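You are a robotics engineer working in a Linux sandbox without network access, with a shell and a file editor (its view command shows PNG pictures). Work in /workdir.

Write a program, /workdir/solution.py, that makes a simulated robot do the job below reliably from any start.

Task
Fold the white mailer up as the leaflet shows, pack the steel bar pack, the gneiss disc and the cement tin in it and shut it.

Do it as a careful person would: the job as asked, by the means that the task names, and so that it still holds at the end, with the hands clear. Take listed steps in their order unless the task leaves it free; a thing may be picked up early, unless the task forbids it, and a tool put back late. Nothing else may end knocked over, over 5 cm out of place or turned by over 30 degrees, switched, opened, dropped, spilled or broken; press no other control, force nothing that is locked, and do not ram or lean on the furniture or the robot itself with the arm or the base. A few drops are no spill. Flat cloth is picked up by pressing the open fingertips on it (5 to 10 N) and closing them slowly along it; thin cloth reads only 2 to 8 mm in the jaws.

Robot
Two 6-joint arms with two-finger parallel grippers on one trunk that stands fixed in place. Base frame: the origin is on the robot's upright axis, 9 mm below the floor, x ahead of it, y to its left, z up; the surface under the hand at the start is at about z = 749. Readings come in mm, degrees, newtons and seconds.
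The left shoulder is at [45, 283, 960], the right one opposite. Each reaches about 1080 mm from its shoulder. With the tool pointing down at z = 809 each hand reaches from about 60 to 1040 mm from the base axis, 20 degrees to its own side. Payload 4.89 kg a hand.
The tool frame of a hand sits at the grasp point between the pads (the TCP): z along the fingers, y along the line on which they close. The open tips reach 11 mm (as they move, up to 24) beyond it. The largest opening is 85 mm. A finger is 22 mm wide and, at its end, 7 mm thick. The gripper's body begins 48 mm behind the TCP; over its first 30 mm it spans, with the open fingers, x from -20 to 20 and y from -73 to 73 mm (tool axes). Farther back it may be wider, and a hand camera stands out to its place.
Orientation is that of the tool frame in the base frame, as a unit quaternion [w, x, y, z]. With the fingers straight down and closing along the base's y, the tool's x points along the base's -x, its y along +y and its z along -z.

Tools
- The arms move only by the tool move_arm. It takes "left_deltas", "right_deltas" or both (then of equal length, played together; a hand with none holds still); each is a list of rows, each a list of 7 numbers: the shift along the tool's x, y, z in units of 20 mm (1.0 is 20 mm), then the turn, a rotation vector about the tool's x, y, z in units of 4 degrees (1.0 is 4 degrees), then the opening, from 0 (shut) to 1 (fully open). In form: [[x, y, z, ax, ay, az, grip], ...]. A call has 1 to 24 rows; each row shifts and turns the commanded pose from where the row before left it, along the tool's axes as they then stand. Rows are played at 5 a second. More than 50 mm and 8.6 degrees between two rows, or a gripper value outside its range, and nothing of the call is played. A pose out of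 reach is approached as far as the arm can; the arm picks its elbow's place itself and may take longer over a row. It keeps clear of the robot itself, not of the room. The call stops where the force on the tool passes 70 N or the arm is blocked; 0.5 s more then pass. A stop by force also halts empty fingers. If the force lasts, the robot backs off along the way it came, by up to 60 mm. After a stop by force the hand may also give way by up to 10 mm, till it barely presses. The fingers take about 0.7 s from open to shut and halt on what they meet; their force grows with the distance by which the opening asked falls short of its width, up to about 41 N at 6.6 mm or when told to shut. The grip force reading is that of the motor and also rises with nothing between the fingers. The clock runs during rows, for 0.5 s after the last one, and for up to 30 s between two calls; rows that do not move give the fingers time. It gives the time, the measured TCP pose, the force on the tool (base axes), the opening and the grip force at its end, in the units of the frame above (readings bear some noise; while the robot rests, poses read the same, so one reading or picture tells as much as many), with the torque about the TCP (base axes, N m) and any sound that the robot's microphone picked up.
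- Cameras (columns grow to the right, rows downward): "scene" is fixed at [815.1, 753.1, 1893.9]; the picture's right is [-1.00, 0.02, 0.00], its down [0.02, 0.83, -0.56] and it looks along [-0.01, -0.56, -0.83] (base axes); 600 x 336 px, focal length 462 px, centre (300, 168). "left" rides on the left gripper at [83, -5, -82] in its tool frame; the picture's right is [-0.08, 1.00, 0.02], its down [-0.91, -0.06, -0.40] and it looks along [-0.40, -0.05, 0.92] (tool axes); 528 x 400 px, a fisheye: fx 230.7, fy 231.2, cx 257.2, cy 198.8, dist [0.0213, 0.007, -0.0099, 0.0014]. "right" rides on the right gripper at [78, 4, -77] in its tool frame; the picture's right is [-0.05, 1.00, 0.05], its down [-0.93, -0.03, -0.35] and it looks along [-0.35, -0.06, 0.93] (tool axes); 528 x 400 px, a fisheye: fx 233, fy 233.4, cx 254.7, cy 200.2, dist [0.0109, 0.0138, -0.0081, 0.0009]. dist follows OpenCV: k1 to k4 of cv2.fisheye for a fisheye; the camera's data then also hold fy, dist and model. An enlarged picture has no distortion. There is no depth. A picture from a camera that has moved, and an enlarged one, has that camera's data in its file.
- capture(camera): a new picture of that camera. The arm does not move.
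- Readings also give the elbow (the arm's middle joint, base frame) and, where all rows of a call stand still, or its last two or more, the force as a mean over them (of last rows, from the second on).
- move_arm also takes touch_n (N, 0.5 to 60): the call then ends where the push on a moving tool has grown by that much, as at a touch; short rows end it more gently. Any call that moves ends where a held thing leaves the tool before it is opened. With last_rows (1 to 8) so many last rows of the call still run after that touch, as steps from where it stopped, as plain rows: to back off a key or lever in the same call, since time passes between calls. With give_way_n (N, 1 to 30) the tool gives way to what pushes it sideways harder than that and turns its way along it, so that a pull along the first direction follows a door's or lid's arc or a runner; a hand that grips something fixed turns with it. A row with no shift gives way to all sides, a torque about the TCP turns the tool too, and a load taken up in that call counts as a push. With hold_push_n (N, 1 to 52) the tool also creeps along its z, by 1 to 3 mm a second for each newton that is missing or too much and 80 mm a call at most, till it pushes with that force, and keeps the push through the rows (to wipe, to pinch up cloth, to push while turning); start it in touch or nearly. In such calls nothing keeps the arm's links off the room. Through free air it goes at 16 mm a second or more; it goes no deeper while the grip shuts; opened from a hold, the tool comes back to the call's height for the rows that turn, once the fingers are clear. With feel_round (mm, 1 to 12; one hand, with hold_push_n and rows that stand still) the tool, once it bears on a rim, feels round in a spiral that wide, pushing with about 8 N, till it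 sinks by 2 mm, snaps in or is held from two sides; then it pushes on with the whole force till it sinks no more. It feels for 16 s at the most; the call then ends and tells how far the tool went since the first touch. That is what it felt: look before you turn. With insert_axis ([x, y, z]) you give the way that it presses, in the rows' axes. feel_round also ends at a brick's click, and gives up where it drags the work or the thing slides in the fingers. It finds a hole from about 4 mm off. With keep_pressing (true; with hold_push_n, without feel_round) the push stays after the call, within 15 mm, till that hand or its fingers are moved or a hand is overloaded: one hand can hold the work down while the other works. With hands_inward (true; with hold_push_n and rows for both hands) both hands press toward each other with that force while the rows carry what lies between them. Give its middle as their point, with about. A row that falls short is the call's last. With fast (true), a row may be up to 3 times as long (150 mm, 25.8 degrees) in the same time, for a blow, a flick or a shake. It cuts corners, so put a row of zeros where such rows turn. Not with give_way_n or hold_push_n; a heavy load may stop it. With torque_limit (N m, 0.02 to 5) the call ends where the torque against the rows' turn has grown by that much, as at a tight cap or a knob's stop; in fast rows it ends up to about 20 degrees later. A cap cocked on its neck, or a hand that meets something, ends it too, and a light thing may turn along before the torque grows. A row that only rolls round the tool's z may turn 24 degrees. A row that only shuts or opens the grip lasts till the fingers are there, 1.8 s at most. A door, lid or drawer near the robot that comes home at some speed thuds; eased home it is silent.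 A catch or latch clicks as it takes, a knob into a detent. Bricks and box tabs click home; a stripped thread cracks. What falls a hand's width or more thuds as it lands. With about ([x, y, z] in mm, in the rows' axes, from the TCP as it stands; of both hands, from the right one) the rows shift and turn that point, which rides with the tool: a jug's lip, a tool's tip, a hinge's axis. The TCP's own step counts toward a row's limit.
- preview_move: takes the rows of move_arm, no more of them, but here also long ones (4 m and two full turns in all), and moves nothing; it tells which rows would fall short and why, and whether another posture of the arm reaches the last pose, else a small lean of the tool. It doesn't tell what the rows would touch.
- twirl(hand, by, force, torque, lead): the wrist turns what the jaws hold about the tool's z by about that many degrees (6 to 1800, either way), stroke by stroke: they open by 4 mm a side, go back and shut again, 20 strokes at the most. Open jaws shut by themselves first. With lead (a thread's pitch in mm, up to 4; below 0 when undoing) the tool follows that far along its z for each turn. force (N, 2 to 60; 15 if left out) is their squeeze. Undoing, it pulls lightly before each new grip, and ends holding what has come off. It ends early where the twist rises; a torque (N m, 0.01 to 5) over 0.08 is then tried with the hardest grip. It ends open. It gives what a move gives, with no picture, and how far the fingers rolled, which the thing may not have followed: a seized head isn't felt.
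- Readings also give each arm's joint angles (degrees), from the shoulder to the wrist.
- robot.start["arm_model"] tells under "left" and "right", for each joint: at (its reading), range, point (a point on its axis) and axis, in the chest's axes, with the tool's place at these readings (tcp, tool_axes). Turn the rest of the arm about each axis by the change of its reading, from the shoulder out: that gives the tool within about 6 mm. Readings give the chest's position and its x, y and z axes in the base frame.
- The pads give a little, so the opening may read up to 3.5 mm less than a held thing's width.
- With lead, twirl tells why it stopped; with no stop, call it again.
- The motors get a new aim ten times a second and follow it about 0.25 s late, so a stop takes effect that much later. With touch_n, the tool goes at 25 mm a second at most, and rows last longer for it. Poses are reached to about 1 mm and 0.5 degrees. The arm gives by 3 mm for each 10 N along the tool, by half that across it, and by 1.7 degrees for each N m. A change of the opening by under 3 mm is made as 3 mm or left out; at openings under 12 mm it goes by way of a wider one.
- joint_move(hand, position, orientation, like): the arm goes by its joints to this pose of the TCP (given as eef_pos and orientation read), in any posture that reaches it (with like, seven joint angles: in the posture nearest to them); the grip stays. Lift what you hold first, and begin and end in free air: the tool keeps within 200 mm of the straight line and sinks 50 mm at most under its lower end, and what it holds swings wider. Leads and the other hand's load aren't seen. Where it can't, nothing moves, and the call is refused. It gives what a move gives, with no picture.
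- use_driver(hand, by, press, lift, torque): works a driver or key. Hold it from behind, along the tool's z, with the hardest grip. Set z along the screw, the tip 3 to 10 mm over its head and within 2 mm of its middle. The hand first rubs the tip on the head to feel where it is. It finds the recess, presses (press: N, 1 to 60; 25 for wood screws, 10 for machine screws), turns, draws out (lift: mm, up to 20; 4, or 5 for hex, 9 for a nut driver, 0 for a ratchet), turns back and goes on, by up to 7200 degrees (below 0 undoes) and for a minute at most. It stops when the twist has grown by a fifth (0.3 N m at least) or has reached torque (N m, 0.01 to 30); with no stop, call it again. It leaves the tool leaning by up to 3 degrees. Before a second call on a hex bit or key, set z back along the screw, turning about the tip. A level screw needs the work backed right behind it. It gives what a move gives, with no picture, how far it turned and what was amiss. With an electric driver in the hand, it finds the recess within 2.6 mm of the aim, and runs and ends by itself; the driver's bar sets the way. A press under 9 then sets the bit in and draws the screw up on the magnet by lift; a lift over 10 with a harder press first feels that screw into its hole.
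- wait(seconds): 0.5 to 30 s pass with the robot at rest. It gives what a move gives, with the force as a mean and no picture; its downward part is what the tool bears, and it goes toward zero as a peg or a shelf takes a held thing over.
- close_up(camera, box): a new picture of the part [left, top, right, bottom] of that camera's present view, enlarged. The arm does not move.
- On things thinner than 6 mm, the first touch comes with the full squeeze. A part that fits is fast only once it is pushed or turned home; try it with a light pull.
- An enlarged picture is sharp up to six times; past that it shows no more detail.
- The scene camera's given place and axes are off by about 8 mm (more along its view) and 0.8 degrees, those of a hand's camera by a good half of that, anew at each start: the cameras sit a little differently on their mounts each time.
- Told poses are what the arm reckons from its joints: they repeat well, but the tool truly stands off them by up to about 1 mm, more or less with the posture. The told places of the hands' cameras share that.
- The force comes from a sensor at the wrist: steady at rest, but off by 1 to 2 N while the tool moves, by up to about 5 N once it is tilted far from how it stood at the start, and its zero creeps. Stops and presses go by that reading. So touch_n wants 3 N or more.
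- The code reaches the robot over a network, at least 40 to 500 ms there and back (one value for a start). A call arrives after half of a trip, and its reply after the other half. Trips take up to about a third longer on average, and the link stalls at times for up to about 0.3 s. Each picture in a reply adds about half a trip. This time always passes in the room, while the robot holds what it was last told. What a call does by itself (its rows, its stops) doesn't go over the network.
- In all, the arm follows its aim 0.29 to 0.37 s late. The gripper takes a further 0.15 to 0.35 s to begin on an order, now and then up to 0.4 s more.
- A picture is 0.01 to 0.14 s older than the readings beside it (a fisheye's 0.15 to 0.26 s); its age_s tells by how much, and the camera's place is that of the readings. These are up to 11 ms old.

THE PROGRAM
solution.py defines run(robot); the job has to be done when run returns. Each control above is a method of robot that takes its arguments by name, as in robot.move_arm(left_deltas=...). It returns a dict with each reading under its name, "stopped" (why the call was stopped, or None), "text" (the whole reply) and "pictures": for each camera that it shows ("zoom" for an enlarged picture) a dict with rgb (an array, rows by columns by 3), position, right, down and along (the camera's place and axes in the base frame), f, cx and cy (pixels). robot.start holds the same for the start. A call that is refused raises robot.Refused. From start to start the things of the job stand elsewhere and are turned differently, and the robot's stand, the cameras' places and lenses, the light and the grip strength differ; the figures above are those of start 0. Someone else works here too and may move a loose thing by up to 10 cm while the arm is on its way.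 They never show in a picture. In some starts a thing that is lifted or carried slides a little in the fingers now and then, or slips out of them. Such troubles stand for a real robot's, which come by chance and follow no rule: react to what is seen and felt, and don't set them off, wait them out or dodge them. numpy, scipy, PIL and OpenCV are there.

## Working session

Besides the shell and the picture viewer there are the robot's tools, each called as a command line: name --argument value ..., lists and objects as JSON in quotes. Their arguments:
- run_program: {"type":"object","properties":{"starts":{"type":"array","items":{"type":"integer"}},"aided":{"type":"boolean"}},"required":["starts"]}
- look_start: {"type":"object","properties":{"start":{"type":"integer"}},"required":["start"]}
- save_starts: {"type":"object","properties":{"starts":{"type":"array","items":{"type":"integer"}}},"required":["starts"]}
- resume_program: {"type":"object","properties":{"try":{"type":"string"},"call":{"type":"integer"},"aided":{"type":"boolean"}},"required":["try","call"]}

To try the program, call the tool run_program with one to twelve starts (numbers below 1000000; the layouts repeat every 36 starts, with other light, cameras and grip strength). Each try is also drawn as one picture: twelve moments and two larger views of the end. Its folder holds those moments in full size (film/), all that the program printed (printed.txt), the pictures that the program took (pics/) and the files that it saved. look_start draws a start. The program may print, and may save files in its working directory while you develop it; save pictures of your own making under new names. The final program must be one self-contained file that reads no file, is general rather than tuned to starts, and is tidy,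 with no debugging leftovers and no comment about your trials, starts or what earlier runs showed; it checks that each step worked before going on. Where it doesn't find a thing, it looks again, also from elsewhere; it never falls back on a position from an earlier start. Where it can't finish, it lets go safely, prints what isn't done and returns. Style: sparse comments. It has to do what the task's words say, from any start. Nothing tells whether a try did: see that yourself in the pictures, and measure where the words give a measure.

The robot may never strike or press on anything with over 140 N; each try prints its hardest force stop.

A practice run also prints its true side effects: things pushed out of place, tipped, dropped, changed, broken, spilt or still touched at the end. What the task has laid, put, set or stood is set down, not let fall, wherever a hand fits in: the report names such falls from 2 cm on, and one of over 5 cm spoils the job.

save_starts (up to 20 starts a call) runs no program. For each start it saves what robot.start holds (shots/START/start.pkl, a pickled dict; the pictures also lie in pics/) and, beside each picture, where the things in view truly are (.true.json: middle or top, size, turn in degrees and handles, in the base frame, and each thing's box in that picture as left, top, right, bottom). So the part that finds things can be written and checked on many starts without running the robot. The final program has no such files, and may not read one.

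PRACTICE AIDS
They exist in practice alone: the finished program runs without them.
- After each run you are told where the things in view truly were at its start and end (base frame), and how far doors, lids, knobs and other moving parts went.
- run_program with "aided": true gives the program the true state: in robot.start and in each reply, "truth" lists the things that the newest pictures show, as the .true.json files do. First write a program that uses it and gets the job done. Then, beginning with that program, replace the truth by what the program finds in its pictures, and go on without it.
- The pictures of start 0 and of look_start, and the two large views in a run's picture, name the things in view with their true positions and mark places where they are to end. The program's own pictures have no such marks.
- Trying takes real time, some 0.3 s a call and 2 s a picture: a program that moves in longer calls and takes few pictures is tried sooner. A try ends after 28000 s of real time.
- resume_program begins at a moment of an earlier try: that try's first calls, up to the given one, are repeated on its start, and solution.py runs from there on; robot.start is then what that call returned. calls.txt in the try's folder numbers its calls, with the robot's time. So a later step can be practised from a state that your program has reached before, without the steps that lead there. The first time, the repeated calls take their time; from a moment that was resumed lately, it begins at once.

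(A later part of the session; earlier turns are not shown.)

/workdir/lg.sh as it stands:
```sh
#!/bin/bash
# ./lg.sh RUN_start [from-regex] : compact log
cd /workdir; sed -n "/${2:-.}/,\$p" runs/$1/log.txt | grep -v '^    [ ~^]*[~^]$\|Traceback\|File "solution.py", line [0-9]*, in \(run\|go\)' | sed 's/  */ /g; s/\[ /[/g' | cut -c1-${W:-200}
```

run_program --starts '[1,29,14,35]' --aided true

```text
start 1: the program ran to its end; ended at 653 s after 335 calls; force stops 0; side effects: none; picture: runs/037_start1/film.png
truly, at the start (base frame, mm): white mailer middle [706.0, 129.0, 745.0], turned -124.0 degrees; steel bar pack middle [457.0, -246.0, 752.0], turned -174.0 degrees; white mailer inside top [710.0, 127.0, 746.0], turned -124.0 degrees; gneiss disc middle [957.0, 282.0, 753.0], turned 22.0 degrees; cement tin middle [787.0, -160.0, 753.0], turned 102.0 degrees; white mailer front wall middle [630.0, 182.0, 745.0], turned to 0.0 degrees (shut 90.0, open 0.0); white mailer left front ear middle [703.0, 286.0, 745.0], turned to -0.0 degrees (shut 90.0, open 0.0); white mailer right front ear middle [559.0, 76.0, 745.0], turned to -0.0 degrees (shut 90.0, open 0.0); white mailer right inner wall middle [591.0, -39.0, 745.0], turned to 0.0 degrees (shut 90.0, open 0.0); white mailer left outer wall middle [783.0, 241.0, 745.0], turned to 0.0 degrees (shut 90.0, open 0.0); white mailer right wall top middle [610.0, -11.0, 745.0], turned to 0.0 degrees (shut 90.0, open 0.0); white mailer right outer wall middle [630.0, 18.0, 745.0], turned to 0.0 degrees (shut 90.0, open 0.0); white mailer left wall top middle [802.0, 270.0, 745.0], turned to 0.0 degrees (shut 90.0, open 0.0); white mailer right back ear middle [710.0, -28.0, 745.0], turned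 to 0.0 degrees (shut 90.0, open 0.0); white mailer left inner wall middle [822.0, 298.0, 745.0], turned to 0.0 degrees (shut 90.0, open 0.0); white mailer right lid wing middle [794.0, -71.0, 745.0], turned to 0.0 degrees (shut 90.0, open 0.0)
truly, at the end (base frame, mm): white mailer middle [675.0, 131.0, 745.0], turned -134.0 degrees; steel bar pack middle [714.0, 164.0, 755.0], turned 134.0 degrees; gneiss disc middle [617.0, 112.0, 756.0], turned -24.0 degrees; white mailer right wall top middle [605.0, 59.0, 808.0], turned to 85.3 degrees (shut 90.0, open 0.0); white mailer left wall top middle [744.0, 204.0, 808.0], turned to 80.9 degrees (shut 90.0, open 0.0); white mailer right lid wing middle [612.0, 70.0, 793.0], turned to 101.8 degrees (shut 90.0, open 0.0); white mailer right outer wall middle [603.0, 56.0, 777.0], turned to 89.6 degrees (shut 90.0, open 0.0); white mailer left lid wing middle [733.0, 197.0, 793.0], turned to 101.4 degrees (shut 90.0, open 0.0); white mailer left outer wall middle [746.0, 206.0, 777.0], turned to 89.6 degrees (shut 90.0, open 0.0); white mailer lid middle [675.0, 131.0, 816.0], turned to 81.5 degrees (shut 90.0, open 0.0); white mailer tuck flap middle [632.0, 172.0, 795.0], turned to 97.1 degrees (shut 90.0, open 0.0); white mailer front wall middle [630.0, 174.0, 776.0], turned to 89.6 degrees (shut 90.0, open 0.0)
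truly, parts that move: white mailer front wall turns from 90 (shut) to 0 (open) degrees: 0 at the start, -4.1 to 145.8 on the way, 89.6 at the end; white mailer left front ear turns from 90 (shut) to 0 (open) degrees: -0 at the start, -26.2 to 161.4 on the way, 89.6 at the end; white mailer right front ear turns from 90 (shut) to 0 (open) degrees: -0 at the start, -26.2 to 158.5 on the way, 89.5 at the end; white mailer right inner wall turns from 90 (shut) to 0 (open) degrees: 0 at the start, 0 to 119.3 on the way, 94 at the end; white mailer left outer wall turns from 90 (shut) to 0 (open) degrees: 0 at the start, 0 to 90.5 on the way, 89.6 at the end; white mailer right wall top turns from 90 (shut) to 0 (open) degrees: 0 at the start, 0 to 99.5 on the way, 85.3 at the end; white mailer right outer wall turns from 90 (shut) to 0 (open) degrees: 0 at the start, 0 to 90.5 on the way, 89.6 at the end; white mailer left wall top turns from 90 (shut) to 0 (open) degrees: 0 at the start, 0 to 98.8 on the way, 80.9 at the end

start 29: the program ran to its end; ended at 381 s after 241 calls; force stops 0; side effects: sp box flap is still touched; picture: runs/037_start29/film.png
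truly, at the start (base frame, mm): white mailer middle [484.0, 442.0, 742.0], turned -88.0 degrees; steel bar pack middle [631.0, 138.0, 749.0], turned -9.0 degrees; white mailer inside top [488.0, 442.0, 744.0], turned -88.0 degrees; gneiss disc middle [763.0, 745.0, 750.0], turned -28.0 degrees; cement tin middle [628.0, 262.0, 750.0], turned -35.0 degrees; white mailer left inner wall middle [476.0, 646.0, 742.0], turned to 0.0 degrees (shut 90.0, open 0.0); white mailer left wall top middle [478.0, 612.0, 742.0], turned to 0.0 degrees (shut 90.0, open 0.0); white mailer left front ear middle [388.0, 566.0, 742.0], turned to -0.0 degrees (shut 90.0, open 0.0); white mailer left outer wall middle [479.0, 577.0, 742.0], turned to 0.0 degrees (shut 90.0, open 0.0); white mailer left back ear middle [571.0, 573.0, 742.0], turned to 0.0 degrees (shut 90.0, open 0.0); white mailer front wall middle [392.0, 439.0, 742.0], turned to 0.0 degrees (shut 90.0, open 0.0); white mailer back wall middle [577.0, 446.0, 742.0], turned to -0.0 degrees (shut 90.0, open 0.0); white mailer left lid wing middle [665.0, 565.0, 742.0], turned to 0.0 degrees (shut 90.0, open 0.0); white mailer right inner wall middle [492.0, 238.0, 742.0], turned to 0.0 degrees (shut 90.0, open 0.0); white mailer right wall top middle [491.0, 273.0, 742.0], turned to 0.0 degrees (shut 90.0, open 0.0); white mailer right outer wall middle [490.0, 307.0, 742.0], turned to 0.0 degrees (shut 90.0, open 0.0)
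truly, at the end (base frame, mm): white mailer middle [479.0, 134.0, 742.0], turned -95.0 degrees; steel bar pack middle [722.0, 107.0, 749.0], turned -9.0 degrees; gneiss disc middle [763.0, 745.0, 750.0], turned -28.0 degrees; cement tin middle [788.0, -9.0, 750.0], turned -34.0 degrees; white mailer back wall middle [541.0, 128.0, 774.0], turned to 89.6 degrees (shut 90.0, open 0.0); white mailer lid middle [541.0, 128.0, 865.0], turned to 0.9 degrees (shut 90.0, open 0.0); white mailer left lid wing middle [551.0, 243.0, 866.0], turned to 0.0 degrees (shut 90.0, open 0.0); white mailer left wall top middle [488.0, 234.0, 806.0], turned to 79.5 degrees (shut 90.0, open 0.0); white mailer left outer wall middle [489.0, 237.0, 774.0], turned to 89.7 degrees (shut 90.0, open 0.0); white mailer tuck flap middle [540.0, 128.0, 953.0], turned to 0.6 degrees (shut 90.0, open 0.0); white mailer right wall top middle [471.0, 34.0, 806.0], turned to 87.3 degrees (shut 90.0, open 0.0); white mailer right inner wall middle [471.0, 38.0, 775.0], turned to 92.0 degrees (shut 90.0, open 0.0); white mailer right outer wall middle [470.0, 31.0, 774.0], turned to 89.6 degrees (shut 90.0, open 0.0); white mailer front wall middle [418.0, 139.0, 774.0], turned to 90.0 degrees (shut 90.0, open 0.0); leaflet middle [976.0, 446.0, 874.0], turned -99.0 degrees
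truly, parts that move: white mailer left inner wall turns from 90 (shut) to 0 (open) degrees: 0 at the start, 0 to 116.6 on the way, 99.7 at the end; white mailer left wall top turns from 90 (shut) to 0 (open) degrees: 0 at the start, 0 to 99.4 on the way, 79.5 at the end; white mailer left front ear turns from 90 (shut) to 0 (open) degrees: -0 at the start, -21.4 to 159.8 on the way, 89.6 at the end; white mailer left outer wall turns from 90 (shut) to 0 (open) degrees: 0 at the start, 0 to 90.5 on the way, 89.7 at the end; white mailer left back ear turns from 90 (shut) to 0 (open) degrees: 0 at the start, -16.6 to 160.2 on the way, 89.6 at the end; white mailer front wall turns from 90 (shut) to 0 (open) degrees: 0 at the start, -4.4 to 144.1 on the way, 90 at the end; white mailer back wall turns from 90 (shut) to 0 (open) degrees: -0 at the start, -0.9 to 142.3 on the way, 89.6 at the end; white mailer left lid wing turns from 90 (shut) to 0 (open) degrees: 0 at the start, 0 to 0 on the way, 0 at the end

start 14: the program ran to its end; ended at 544 s after 336 calls; force stops 0; side effects: none; picture: runs/037_start14/film.png
truly, at the start (base frame, mm): white mailer middle [715.0, -80.0, 740.0], turned -94.0 degrees; steel bar pack middle [912.0, 167.0, 748.0], turned -74.0 degrees; white mailer inside top [719.0, -80.0, 742.0], turned -94.0 degrees; gneiss disc middle [496.0, -153.0, 747.0], turned 33.0 degrees; cement tin middle [526.0, -284.0, 747.0], turned -110.0 degrees; white mailer left front ear middle [631.0, 53.0, 740.0], turned to -0.0 degrees (shut 90.0, open 0.0); white mailer left inner wall middle [727.0, 124.0, 740.0], turned to 0.0 degrees (shut 90.0, open 0.0); white mailer left wall top middle [725.0, 90.0, 740.0], turned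 to 0.0 degrees (shut 90.0, open 0.0); white mailer left outer wall middle [723.0, 55.0, 740.0], turned to 0.0 degrees (shut 90.0, open 0.0); white mailer right front ear middle [615.0, -201.0, 740.0], turned to -0.0 degrees (shut 90.0, open 0.0); white mailer right inner wall middle [702.0, -284.0, 740.0], turned to 0.0 degrees (shut 90.0, open 0.0); white mailer right wall top middle [704.0, -249.0, 740.0], turned to 0.0 degrees (shut 90.0, open 0.0); white mailer front wall middle [622.0, -74.0, 740.0], turned to 0.0 degrees (shut 90.0, open 0.0); white mailer left back ear middle [814.0, 42.0, 740.0], turned to 0.0 degrees (shut 90.0, open 0.0); white mailer right outer wall middle [706.0, -215.0, 740.0], turned to 0.0 degrees (shut 90.0, open 0.0); white mailer back wall middle [808.0, -86.0, 740.0], turned to -0.0 degrees (shut 90.0, open 0.0)
truly, at the end (base frame, mm): steel bar pack middle [665.0, -53.0, 751.0], turned -43.0 degrees; gneiss disc middle [565.0, -116.0, 750.0], turned -97.0 degrees; white mailer right wall top middle [554.0, -162.0, 803.0], turned to 87.0 degrees (shut 90.0, open 0.0); white mailer left wall top middle [693.0, -17.0, 804.0], turned to 83.0 degrees (shut 90.0, open 0.0); white mailer right lid wing middle [560.0, -150.0, 789.0], turned to 100.6 degrees (shut 90.0, open 0.0); white mailer right outer wall middle [552.0, -164.0, 772.0], turned to 89.6 degrees (shut 90.0, open 0.0); white mailer left lid wing middle [682.0, -24.0, 789.0], turned to 101.4 degrees (shut 90.0, open 0.0); white mailer left outer wall middle [695.0, -15.0, 772.0], turned to 89.6 degrees (shut 90.0, open 0.0); white mailer lid middle [624.0, -90.0, 811.0], turned to 80.9 degrees (shut 90.0, open 0.0); white mailer tuck flap middle [581.0, -49.0, 791.0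], turned to 97.6 degrees (shut 90.0, open 0.0); white mailer front wall middle [579.0, -47.0, 771.0], turned to 89.8 degrees (shut 90.0, open 0.0); white mailer back wall middle [667.0, -132.0, 772.0], turned to 91.2 degrees (shut 90.0, open 0.0)
truly, parts that move: white mailer left front ear turns from 90 (shut) to 0 (open) degrees: -0 at the start, -24.9 to 163.4 on the way, 89.5 at the end; white mailer left inner wall turns from 90 (shut) to 0 (open) degrees: 0 at the start, 0 to 120.3 on the way, 96.3 at the end; white mailer left wall top turns from 90 (shut) to 0 (open) degrees: 0 at the start, 0 to 97.6 on the way, 83 at the end; white mailer left outer wall turns from 90 (shut) to 0 (open) degrees: 0 at the start, 0 to 90.5 on the way, 89.6 at the end; white mailer right front ear turns from 90 (shut) to 0 (open) degrees: -0 at the start, -24.9 to 158.5 on the way, 89.5 at the end; white mailer right inner wall turns from 90 (shut) to 0 (open) degrees: 0 at the start, 0 to 110.1 on the way, 92.3 at the end; white mailer right wall top turns from 90 (shut) to 0 (open) degrees: 0 at the start, 0 to 99.6 on the way, 87 at the end; white mailer front wall turns from 90 (shut) to 0 (open) degrees: 0 at the start, -4.3 to 145.4 on the way, 89.8 at the end

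start 35: the program ran to its end; ended at 253 s after 176 calls; force stops 0; side effects: sp box is still touched; sp box flap is still touched; picture: runs/037_start35/film.png
truly, at the start (base frame, mm): white mailer middle [595.0, 439.0, 734.0], turned -57.0 degrees; steel bar pack middle [611.0, 789.0, 741.0], turned 82.0 degrees; white mailer inside top [598.0, 441.0, 736.0], turned -57.0 degrees; gneiss disc middle [486.0, 79.0, 742.0], turned -135.0 degrees; cement tin middle [560.0, 158.0, 741.0], turned 159.0 degrees; white mailer left inner wall middle [483.0, 610.0, 734.0], turned to 0.0 degrees (shut 90.0, open 0.0); white mailer left wall top middle [502.0, 581.0, 734.0], turned to 0.0 degrees (shut 90.0, open 0.0); white mailer left outer wall middle [521.0, 552.0, 734.0], turned to 0.0 degrees (shut 90.0, open 0.0); white mailer left back ear middle [602.0, 596.0, 734.0], turned to 0.0 degrees (shut 90.0, open 0.0); white mailer left front ear middle [448.0, 495.0, 734.0], turned to -0.0 degrees (shut 90.0, open 0.0); white mailer left lid wing middle [687.0, 637.0, 734.0], turned to 0.0 degrees (shut 90.0, open 0.0); white mailer right front ear middle [588.0, 282.0, 734.0], turned to -0.0 degrees (shut 90.0, open 0.0); white mailer back wall middle [673.0, 490.0, 734.0], turned to -0.0 degrees (shut 90.0, open 0.0); white mailer right inner wall middle [707.0, 268.0, 734.0], turned to 0.0 degrees (shut 90.0, open 0.0); white mailer front wall middle [517.0, 388.0, 734.0], turned to 0.0 degrees (shut 90.0, open 0.0); white mailer right wall top middle [688.0, 297.0, 734.0], turned to 0.0 degrees (shut 90.0, open 0.0)
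truly, at the end (base frame, mm): white mailer middle [440.0, 152.0, 734.0], turned -100.0 degrees; steel bar pack middle [611.0, 789.0, 741.0], turned 82.0 degrees; white mailer inside top [444.0, 152.0, 736.0], turned -100.0 degrees; gneiss disc middle [820.0, -27.0, 742.0], turned -135.0 degrees; white mailer front wall middle [348.0, 168.0, 735.0], turned to 1.3 degrees (shut 90.0, open 0.0); white mailer left lid wing middle [640.0, 236.0, 757.0], turned to 0.0 degrees (shut 90.0, open 0.0); white mailer tuck flap middle [704.0, 108.0, 777.0], turned to 0.2 degrees (shut 90.0, open 0.0); white mailer back wall middle [532.0, 137.0, 739.0], turned to 7.6 degrees (shut 90.0, open 0.0); white mailer lid middle [620.0, 122.0, 756.0], turned to 5.7 degrees (shut 90.0, open 0.0); white mailer left front ear middle [371.0, 293.0, 735.0], turned to 0.0 degrees (shut 90.0, open 0.0); white mailer left outer wall middle [462.0, 286.0, 734.0], turned to 0.0 degrees (shut 90.0, open 0.0); white mailer right front ear middle [328.0, 42.0, 735.0], turned to 0.1 degrees (shut 90.0, open 0.0); white mailer right outer wall middle [417.0, 19.0, 734.0], turned to 0.2 degrees (shut 90.0, open 0.0); white mailer left wall top middle [468.0, 320.0, 734.0], turned to 0.0 degrees (shut 90.0, open 0.0); white mailer right wall top middle [412.0, -15.0, 735.0], turned to -0.0 degrees (shut 90.0, open 0.0); white mailer left back ear middle [551.0, 263.0, 738.0], turned to 0.0 degrees (shut 90.0, open 0.0)
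truly, parts that move: white mailer left inner wall turns from 90 (shut) to 0 (open) degrees: 0 at the start, 0 to 0 on the way, 0 at the end; white mailer left wall top turns from 90 (shut) to 0 (open) degrees: 0 at the start, 0 to 0 on the way, 0 at the end; white mailer left outer wall turns from 90 (shut) to 0 (open) degrees: 0 at the start, 0 to 0 on the way, 0 at the end; white mailer left back ear turns from 90 (shut) to 0 (open) degrees: 0 at the start, 0 to 0 on the way, 0 at the end; white mailer left front ear turns from 90 (shut) to 0 (open) degrees: -0 at the start, -0 to -0 on the way, 0 at the end; white mailer left lid wing turns from 90 (shut) to 0 (open) degrees: 0 at the start, 0 to 0 on the way, 0 at the end; white mailer right front ear turns from 90 (shut) to 0 (open) degrees: -0 at the start, -0 to 0.1 on the way, 0.1 at the end; white mailer back wall turns from 90 (shut) to 0 (open) degrees: -0 at the start, -0.7 to 7.6 on the way, 7.6 at the end
```

```bash
cd /workdir; for s in 29 35; do echo == $s; ./lg.sh 037_start$s | tail -22; done
```

```text
== 29
 spot steel bar pack [0.51]
 thing steel bar pack err [0.8 -0.7] size [71.9 48.4] [76. 49. 17.] yaw err -0
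 spot steel bar pack [0.59]
 thing steel bar pack err [0.9 0. ] size [74.7 48.2] [76. 49. 17.] yaw err 0
 spot steel bar pack [0.49]
 thing steel bar pack err [-0.9 0.1] size [71.2 47.9] [76. 49. 17.] yaw err 0
 >> 240 the right forearm leant on something, up to 28 N
 >> 240 stops so far: 1
 >> 240 stopped in row 3 (right hand): the arm was blocked (forearm on something outside); the commanded pose is now the measured one
 for n in (PACK,DISC,TIN): j.pack(n)
 File "solution.py", line 1380, in pack
 if self.put_in(name, side, camera):
 File "solution.py", line 1351, in put_in
 if not self.pick(name, side, camera, PACKING_LEAN):
 File "solution.py", line 1128, in pick
 self.go(side, grasp @ frame(-28 * Z), opening=min(FULL_OPENING, span + 18), speed=120)
 return self.arms.move({side: list(path)}, **options)
 File "solution.py", line 262, in move
 raise Failed("a move was " + stopped)
<run_path>.Failed: a move was stopped in row 3 (right hand): the arm was blocked (forearm on something outside); the commanded pose is now the measured one

241 380.5 error l[-230 -68 177] e0 w85 F[0 0 0] r[5 233 50] e0 w66 F[-1 0 0] box [0 -1 0 0] bw=90 fw=90 low=90 lwt=80 riw=92 row=90 rwt=87
== 35
 box agreed 0.98
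 box agreed 0.97
 edge agreed 0.64
168 234.4 studied l[-171 48 167] e3 w0 F[0 1 0] r[171 50 166] e4 w0 F[0 0 0] box [1 -1 0 0] 
== state placed call 168
171 245.4 tipped l[-111 283 20] e4 w0 F[2 1 -2] r[0 -120 -10] e2 w85 F[1 0 4] box [1 -8 0 21] fw=-4
174 251.4 pressed l[-69 262 20] e5 w0 F[1 1 -2] r[-1 -28 12] e0 w85 F[1 0 6] box [5 0 -2 1] bw=6 fw=1 l=5
 >> 175 stops so far: 1
 >> 175 stopped in row 1 (right hand): the arm was blocked (hand on something outside); the commanded pose is now the measured one
 j.fold_tray(); j.save_state('tray')
 File "solution.py", line 1481, in fold_tray
 self.raise_back(self.hand_for(back_room, 1))
 File "solution.py", line 1203, in raise_back
 self.go(side, *[push(a, 203 - a / 6, 68, (42, 20), 30 - a / 4) for a in range(20, 100, 10)],
 push(105, 170, 50, (30, 25), 7), push(114, 110, 25, (15, 25), 7), push(114, 52, 5, (5, 25), 7),
 push(128, 52, 0, (0, 18), 6), push(142, 50, 0, (0, 10), 3), push(152, 48, 0, (0, 5), 3), speed=130)
 return self.arms.move({side: list(path)}, **options)
 File "solution.py", line 262, in move
 raise Failed("a move was " + stopped)
<run_path>.Failed: a move was stopped in row 1 (right hand): the arm was blocked (hand on something outside); the commanded pose is now the measured one

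176 252.2 error l[-69 262 20] e0 w0 F[1 1 -2] r[-1 -28 11] e0 w86 F[3 0 15] box [5 0 -2 0] bw=8 fw=1 l=6
```

```bash
cd /workdir && ./lg.sh 037_start1 'state tray' | sed 's/ [lr]\(be\|fe\|iw\|ow\|wt\)=[-0-9]*//g'
```

```text
== state tray call 196
 spot steel bar pack [0.41]
 thing steel bar pack err [0.8 1. ] size [71.2 47.8] [74. 48. 18.] yaw err 0
207 411.4 set down l[-230 -68 176] e0 w85 F[-2 0 0] r[26 6 10] e0 w48 F[0 0 0] box [0 0 0 0] bw=89 fw=90 l=1
 >> 211 the right forearm leant on something, up to 21 N
211 420.0 pushed l[-230 -68 176] e0 w85 F[-1 0 0] r[-19 4 10] e1 w0 F[0 0 0] box [-1 0 0 0] bw=89 fw=90
 thing steel bar pack err [2.4 6.4] size [71.2 48.1] [74. 48. 18.] yaw err 3
 spot gneiss disc [0.08]
 thing gneiss disc err [2.9 -0.3] size [52.9 52.9] [55. 55. 19.] 
229 452.8 set down l[26 -12 9] e0 w55 F[-1 1 0] r[224 -70 182] e0 w85 F[0 0 0] box [-1 0 0 0] bw=89 fw=90
233 460.6 pushed l[17 -10 9] e0 w0 F[-1 1 -1] r[224 -70 182] e0 w85 F[0 0 0] box [-1 0 0 0] bw=89 fw=90
 thing gneiss disc err [2.5 -2.8] size [52.9 55.6] [55. 55. 19.] 
 spot cement tin [0.55]
 thing cement tin err [3.7 0.1] size [46.5 46.5] [50. 50. 19.] 
251 492.2 set down l[-223 -69 183] e1 w85 F[-1 1 0] r[28 28 8] e4 w49 F[1 0 6] box [-1 0 0 0] bw=89 fw=90
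 thing cement tin err [1.3 -0.2] size [46.5 49.8] [50. 50. 19.] 
== state packed call 263
266 515.2 flap held l[-40 62 213] e1 w3 F[-2 1 1] r[225 -69 184] e1 w85 F[0 0 0] box [1 -1 0 0] bw=90
268 522.4 wing l[-40 62 213] e1 w3 F[-4 2 1] r[52 48 141] e2 w0 F[2 -3 0] box [0 -5 0 0] bw=90 fw=90 l=-2 rlw=172 tf=2
271 531.5 wing done l[-39 62 213] e1 w3 F[-2 1 1] r[174 -14 141] e1 w0 F[0 0 0] box [0 -4 0 0] bw=90 l=-1 rlw=102 tf=1
281 547.4 flap held l[-199 -8 261] e2 w40 F[-1 1 0] r[41 62 215] e1 w3 F[-1 -1 0] box [0 -4 0 0] bw=90 fw=90 l=-1 rlw=102 tf=1
283 553.4 wing l[-50 48 141] e1 w0 F[-3 2 -1] r[41 62 215] e1 w3 F[2 0 0] box [2 -5 0 0] bw=90 fw=90 llw=171 l=-2 rlw=102 tf=2
286 562.6 wing done l[-173 -14 140] e0 w0 F[-1 2 0] r[41 62 215] e1 w3 F[1 -1 0] box [2 -4 0 0] bw=90 llw=102 l=-1 rlw=102 tf=2
293 572.1 rim held l[-108 0 62] e0 w0 F[1 -3 20] r[41 61 215] e1 w3 F[-1 0 0] box [1 -2 0 0] bw=90 fw=90 llw=102 rlw=102
294 575.9 flap l[-108 0 62] e0 w0 F[1 -1 20] r[41 31 186] e2 w3 F[-1 -3 1] box [1 0 0 0] bw=89 fw=90 llw=102 rlw=102 tf=87
299 588.6 flap done l[-109 1 62] e1 w0 F[0 -1 20] r[200 -10 262] e1 w40 F[0 0 0] box [1 0 0 0] bw=90 fw=90 llw=102 rlw=102 tf=49
304 596.0 behind l[-109 1 62] e1 w0 F[1 0 20] r[15 85 162] e1 w0 F[0 1 0] box [1 0 0 0] bw=90 fw=90 llw=102 rlw=102 tf=49
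306 597.8 lid 25 l[-109 1 62] e1 w0 F[0 0 20] r[15 33 156] e1 w0 F[-1 3 0] box [1 0 0 0] bw=91 fw=90 llw=102 l=21 rlw=102 tf=49
307 601.6 lid 55 l[-109 1 62] e1 w0 F[0 -1 20] r[15 -11 124] e1 w0 F[0 3 1] box [1 -1 0 0] bw=91 fw=90 llw=102 l=52 rlw=102 tf=49
308 603.4 lid 84 l[-109 1 62] e1 w0 F[0 0 19] r[15 -30 80] e3 w0 F[0 2 8] box [1 -1 0 0] fw=90 llw=102 l=81 rlw=102 tf=49
311 610.8 sprung l[-109 1 62] e1 w0 F[0 0 20] r[15 7 177] e0 w0 F[0 0 0] box [1 -1 0 0] bw=91 fw=90 llw=101 l=49 rlw=102 tf=49
317 618.3 straddle l[-109 1 62] e1 w0 F[0 0 20] r[15 -40 136] e0 w70 F[-1 1 0] box [1 -1 0 0] bw=91 fw=90 llw=101 l=49 rlw=102 tf=49
318 619.9 tuck 51 73 l[-109 1 62] e1 w0 F[0 0 20] r[14 -35 117] e1 w71 F[-1 -2 2] box [1 -1 0 0] bw=91 fw=90 llw=101 l=52 rlw=102 tf=69
319 621.5 tuck 52 95 l[-109 1 62] e1 w0 F[0 0 20] r[14 -23 105] e1 w71 F[-2 -3 2] box [1 -1 0 0] bw=89 fw=90 llw=101 l=53 rlw=102 tf=91
320 623.1 tuck 53 116 l[-109 1 62] e1 w0 F[0 0 20] r[14 -9 96] e1 w71 F[-2 -4 3] box [1 -1 0 0] bw=88 fw=90 llw=101 l=55 rlw=102 tf=111
321 624.5 tuck 62 116 l[-109 1 62] e1 w0 F[0 0 20] r[15 -13 85] e1 w72 F[-1 -1 2] box [1 0 0 0] bw=88 fw=90 llw=101 l=63 rlw=102 tf=112
322 625.9 tuck 68 111 l[-109 1 62] e1 w0 F[0 0 20] r[15 -18 78] e1 w71 F[-1 -1 1] box [1 0 0 0] bw=89 fw=90 llw=101 l=67 rlw=102 tf=109
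 >> 323 stopped in row 2 (right hand): the held thing left the tool; the commanded pose is now the measured one
323 627.8 over l[-109 1 62] e0 w0 F[0 0 20] r[15 -35 76] e0 w70 F[-1 1 1] box [1 -1 0 0] bw=91 fw=90 llw=101 l=79 rlw=102 tf=98
324 630.5 near l[-108 0 62] e1 w0 F[1 -2 20] r[14 -65 75] e7 w73 F[0 12 10] box [2 -6 -3 0] bw=91 fw=90 llw=101 l=82 rlw=102 tf=97
325 632.2 home l[-108 0 62] e0 w0 F[1 -2 19] r[14 -64 75] e0 w71 F[1 3 4] box [2 -6 -3 0] bw=91 fw=90 llw=101 l=82 rlw=102 tf=97
327 639.5 free l[-109 0 62] e0 w0 F[1 -2 19] r[13 -65 133] e2 w70 F[0 1 0] box [2 -6 -3 0] bw=91 fw=90 llw=101 l=82 rlw=102 tf=97
335 650.3 end l[-221 -71 171] e1 w0 F[-1 0 0] r[222 -70 176] e1 w70 F[0 0 0] box [2 -6 -3 0] fw=90 llw=101 l=82 rlw=102 tf=97
```

```bash
cd /workdir && for s in 1 29 14 35; do ./lg.sh 037_start$s | grep -A2 tipped; done; ./lg.sh 031_start29 | grep -A6 tipped | cut -c1-220; ls runs/037_start35; sed -n '172,176p' runs/037_start35/calls.txt | cut -c1-400; for s in 1 29 14 35; do ./lg.sh 037_start$s | grep '>>' | grep -v heard; echo; done
```

```text
 71 131.0 tipped l[1 -122 -7] e1 w85 F[1 0 3] r[111 284 24] e2 w0 F[-1 -1 0] box [0 -5 0 15] fw=-4
 74 138.0 pressed l[1 -30 11] e0 w86 F[0 6 33] r[69 263 23] e2 w0 F[0 -1 0] box [-2 -1 1 0] bw=9 fw=1 l=7
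 76 151.1 held l[1 -30 11] e0 w86 F[1 3 35] r[2 23 32] e5 w0 F[4 8 10] box [-2 -1 1 0] bw=144 fw=1 lbe=-20 l=-7 rbe=-20 tf=1
 98 142.1 tipped l[-112 285 23] e2 w0 F[0 -1 0] r[-1 -120 -7] e1 w85 F[0 0 4] box [0 -6 0 18] fw=-4
101 148.4 pressed l[-70 263 23] e2 w0 F[-2 -1 -1] r[-1 -28 11] e0 w86 F[6 3 33] box [1 -2 -1 0] bw=9 fw=1 l=7
103 160.8 held l[0 25 31] e5 w0 F[-1 8 10] r[-1 -28 11] e0 w86 F[5 2 34] box [1 -2 -1 0] bw=142 fw=1 lbe=-17 l=-6 rbe=-17 tf=1
 73 114.5 tipped l[0 -121 -6] e2 w85 F[1 1 3] r[113 285 23] e3 w0 F[-2 0 3] box [0 -4 0 14] fw=-4
 76 120.6 pressed l[0 -29 11] e0 w85 F[1 1 34] r[70 264 24] e2 w0 F[-1 0 3] box [-1 0 0 0] bw=9 fw=1 l=7
 78 133.1 held l[0 -29 11] e0 w85 F[0 1 36] r[2 24 31] e5 w0 F[2 7 11] box [-1 0 0 0] bw=143 fw=1 lbe=-19 l=-6 rbe=-19 tf=1
171 245.4 tipped l[-111 283 20] e4 w0 F[2 1 -2] r[0 -120 -10] e2 w85 F[1 0 4] box [1 -8 0 21] fw=-4
174 251.4 pressed l[-69 262 20] e5 w0 F[1 1 -2] r[-1 -28 12] e0 w85 F[1 0 6] box [5 0 -2 1] bw=6 fw=1 l=5
 >> 175 stops so far: 1
 88 123.0 tipped l[0 -121 -7] e1 w85 F[-1 0 4] r[110 285 24] e0 w0 F[-1 2 0] box [-1 -5 0 16] fw=-4
 89 124.4 under l[0 -121 -7] e1 w85 F[0 0 4] r[68 264 23] e1 w0 F[-1 2 0] box [-1 -5 0 16] fw=-4
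 90 127.3 resting l[-1 -29 33] e19 w85 F[0 1 1] r[68 264 23] e1 w0 F[-1 2 0] box [-7 -4 3 5] l=1
 92 128.2 pressed l[-1 -29 31] e0 w85 F[-1 1 1] r[68 264 23] e1 w0 F[-1 2 -1] box [-7 -4 3 5] l=1
 >> 93 the left forearm leant on something, up to 23 N
 >> 93 stops so far: 1
 >> 93 stopped in row 1 (left hand): the arm was blocked (arm near the robot's body); the commanded pose is now the measured one
calls.txt
film
film.png
log.txt
looks.pkl
pics
printed.txt
solution.py
state_placed.pkl
172 246.9 s move_arm
173 250.3 s move_arm
174 251.4 s move_arm
175 252.2 s move_arm
176 252.4 s close_up
 >> 211 the right forearm leant on something, up to 21 N
 >> 323 stopped in row 2 (right hand): the held thing left the tool; the commanded pose is now the measured one

 >> 240 the right forearm leant on something, up to 28 N
 >> 240 stops so far: 1
 >> 240 stopped in row 3 (right hand): the arm was blocked (forearm on something outside); the commanded pose is now the measured one

 >> 325 stopped in row 2 (right hand): the held thing left the tool; the commanded pose is now the measured one

 >> 175 stops so far: 1
 >> 175 stopped in row 1 (right hand): the arm was blocked (hand on something outside); the commanded pose is now the measured one
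```

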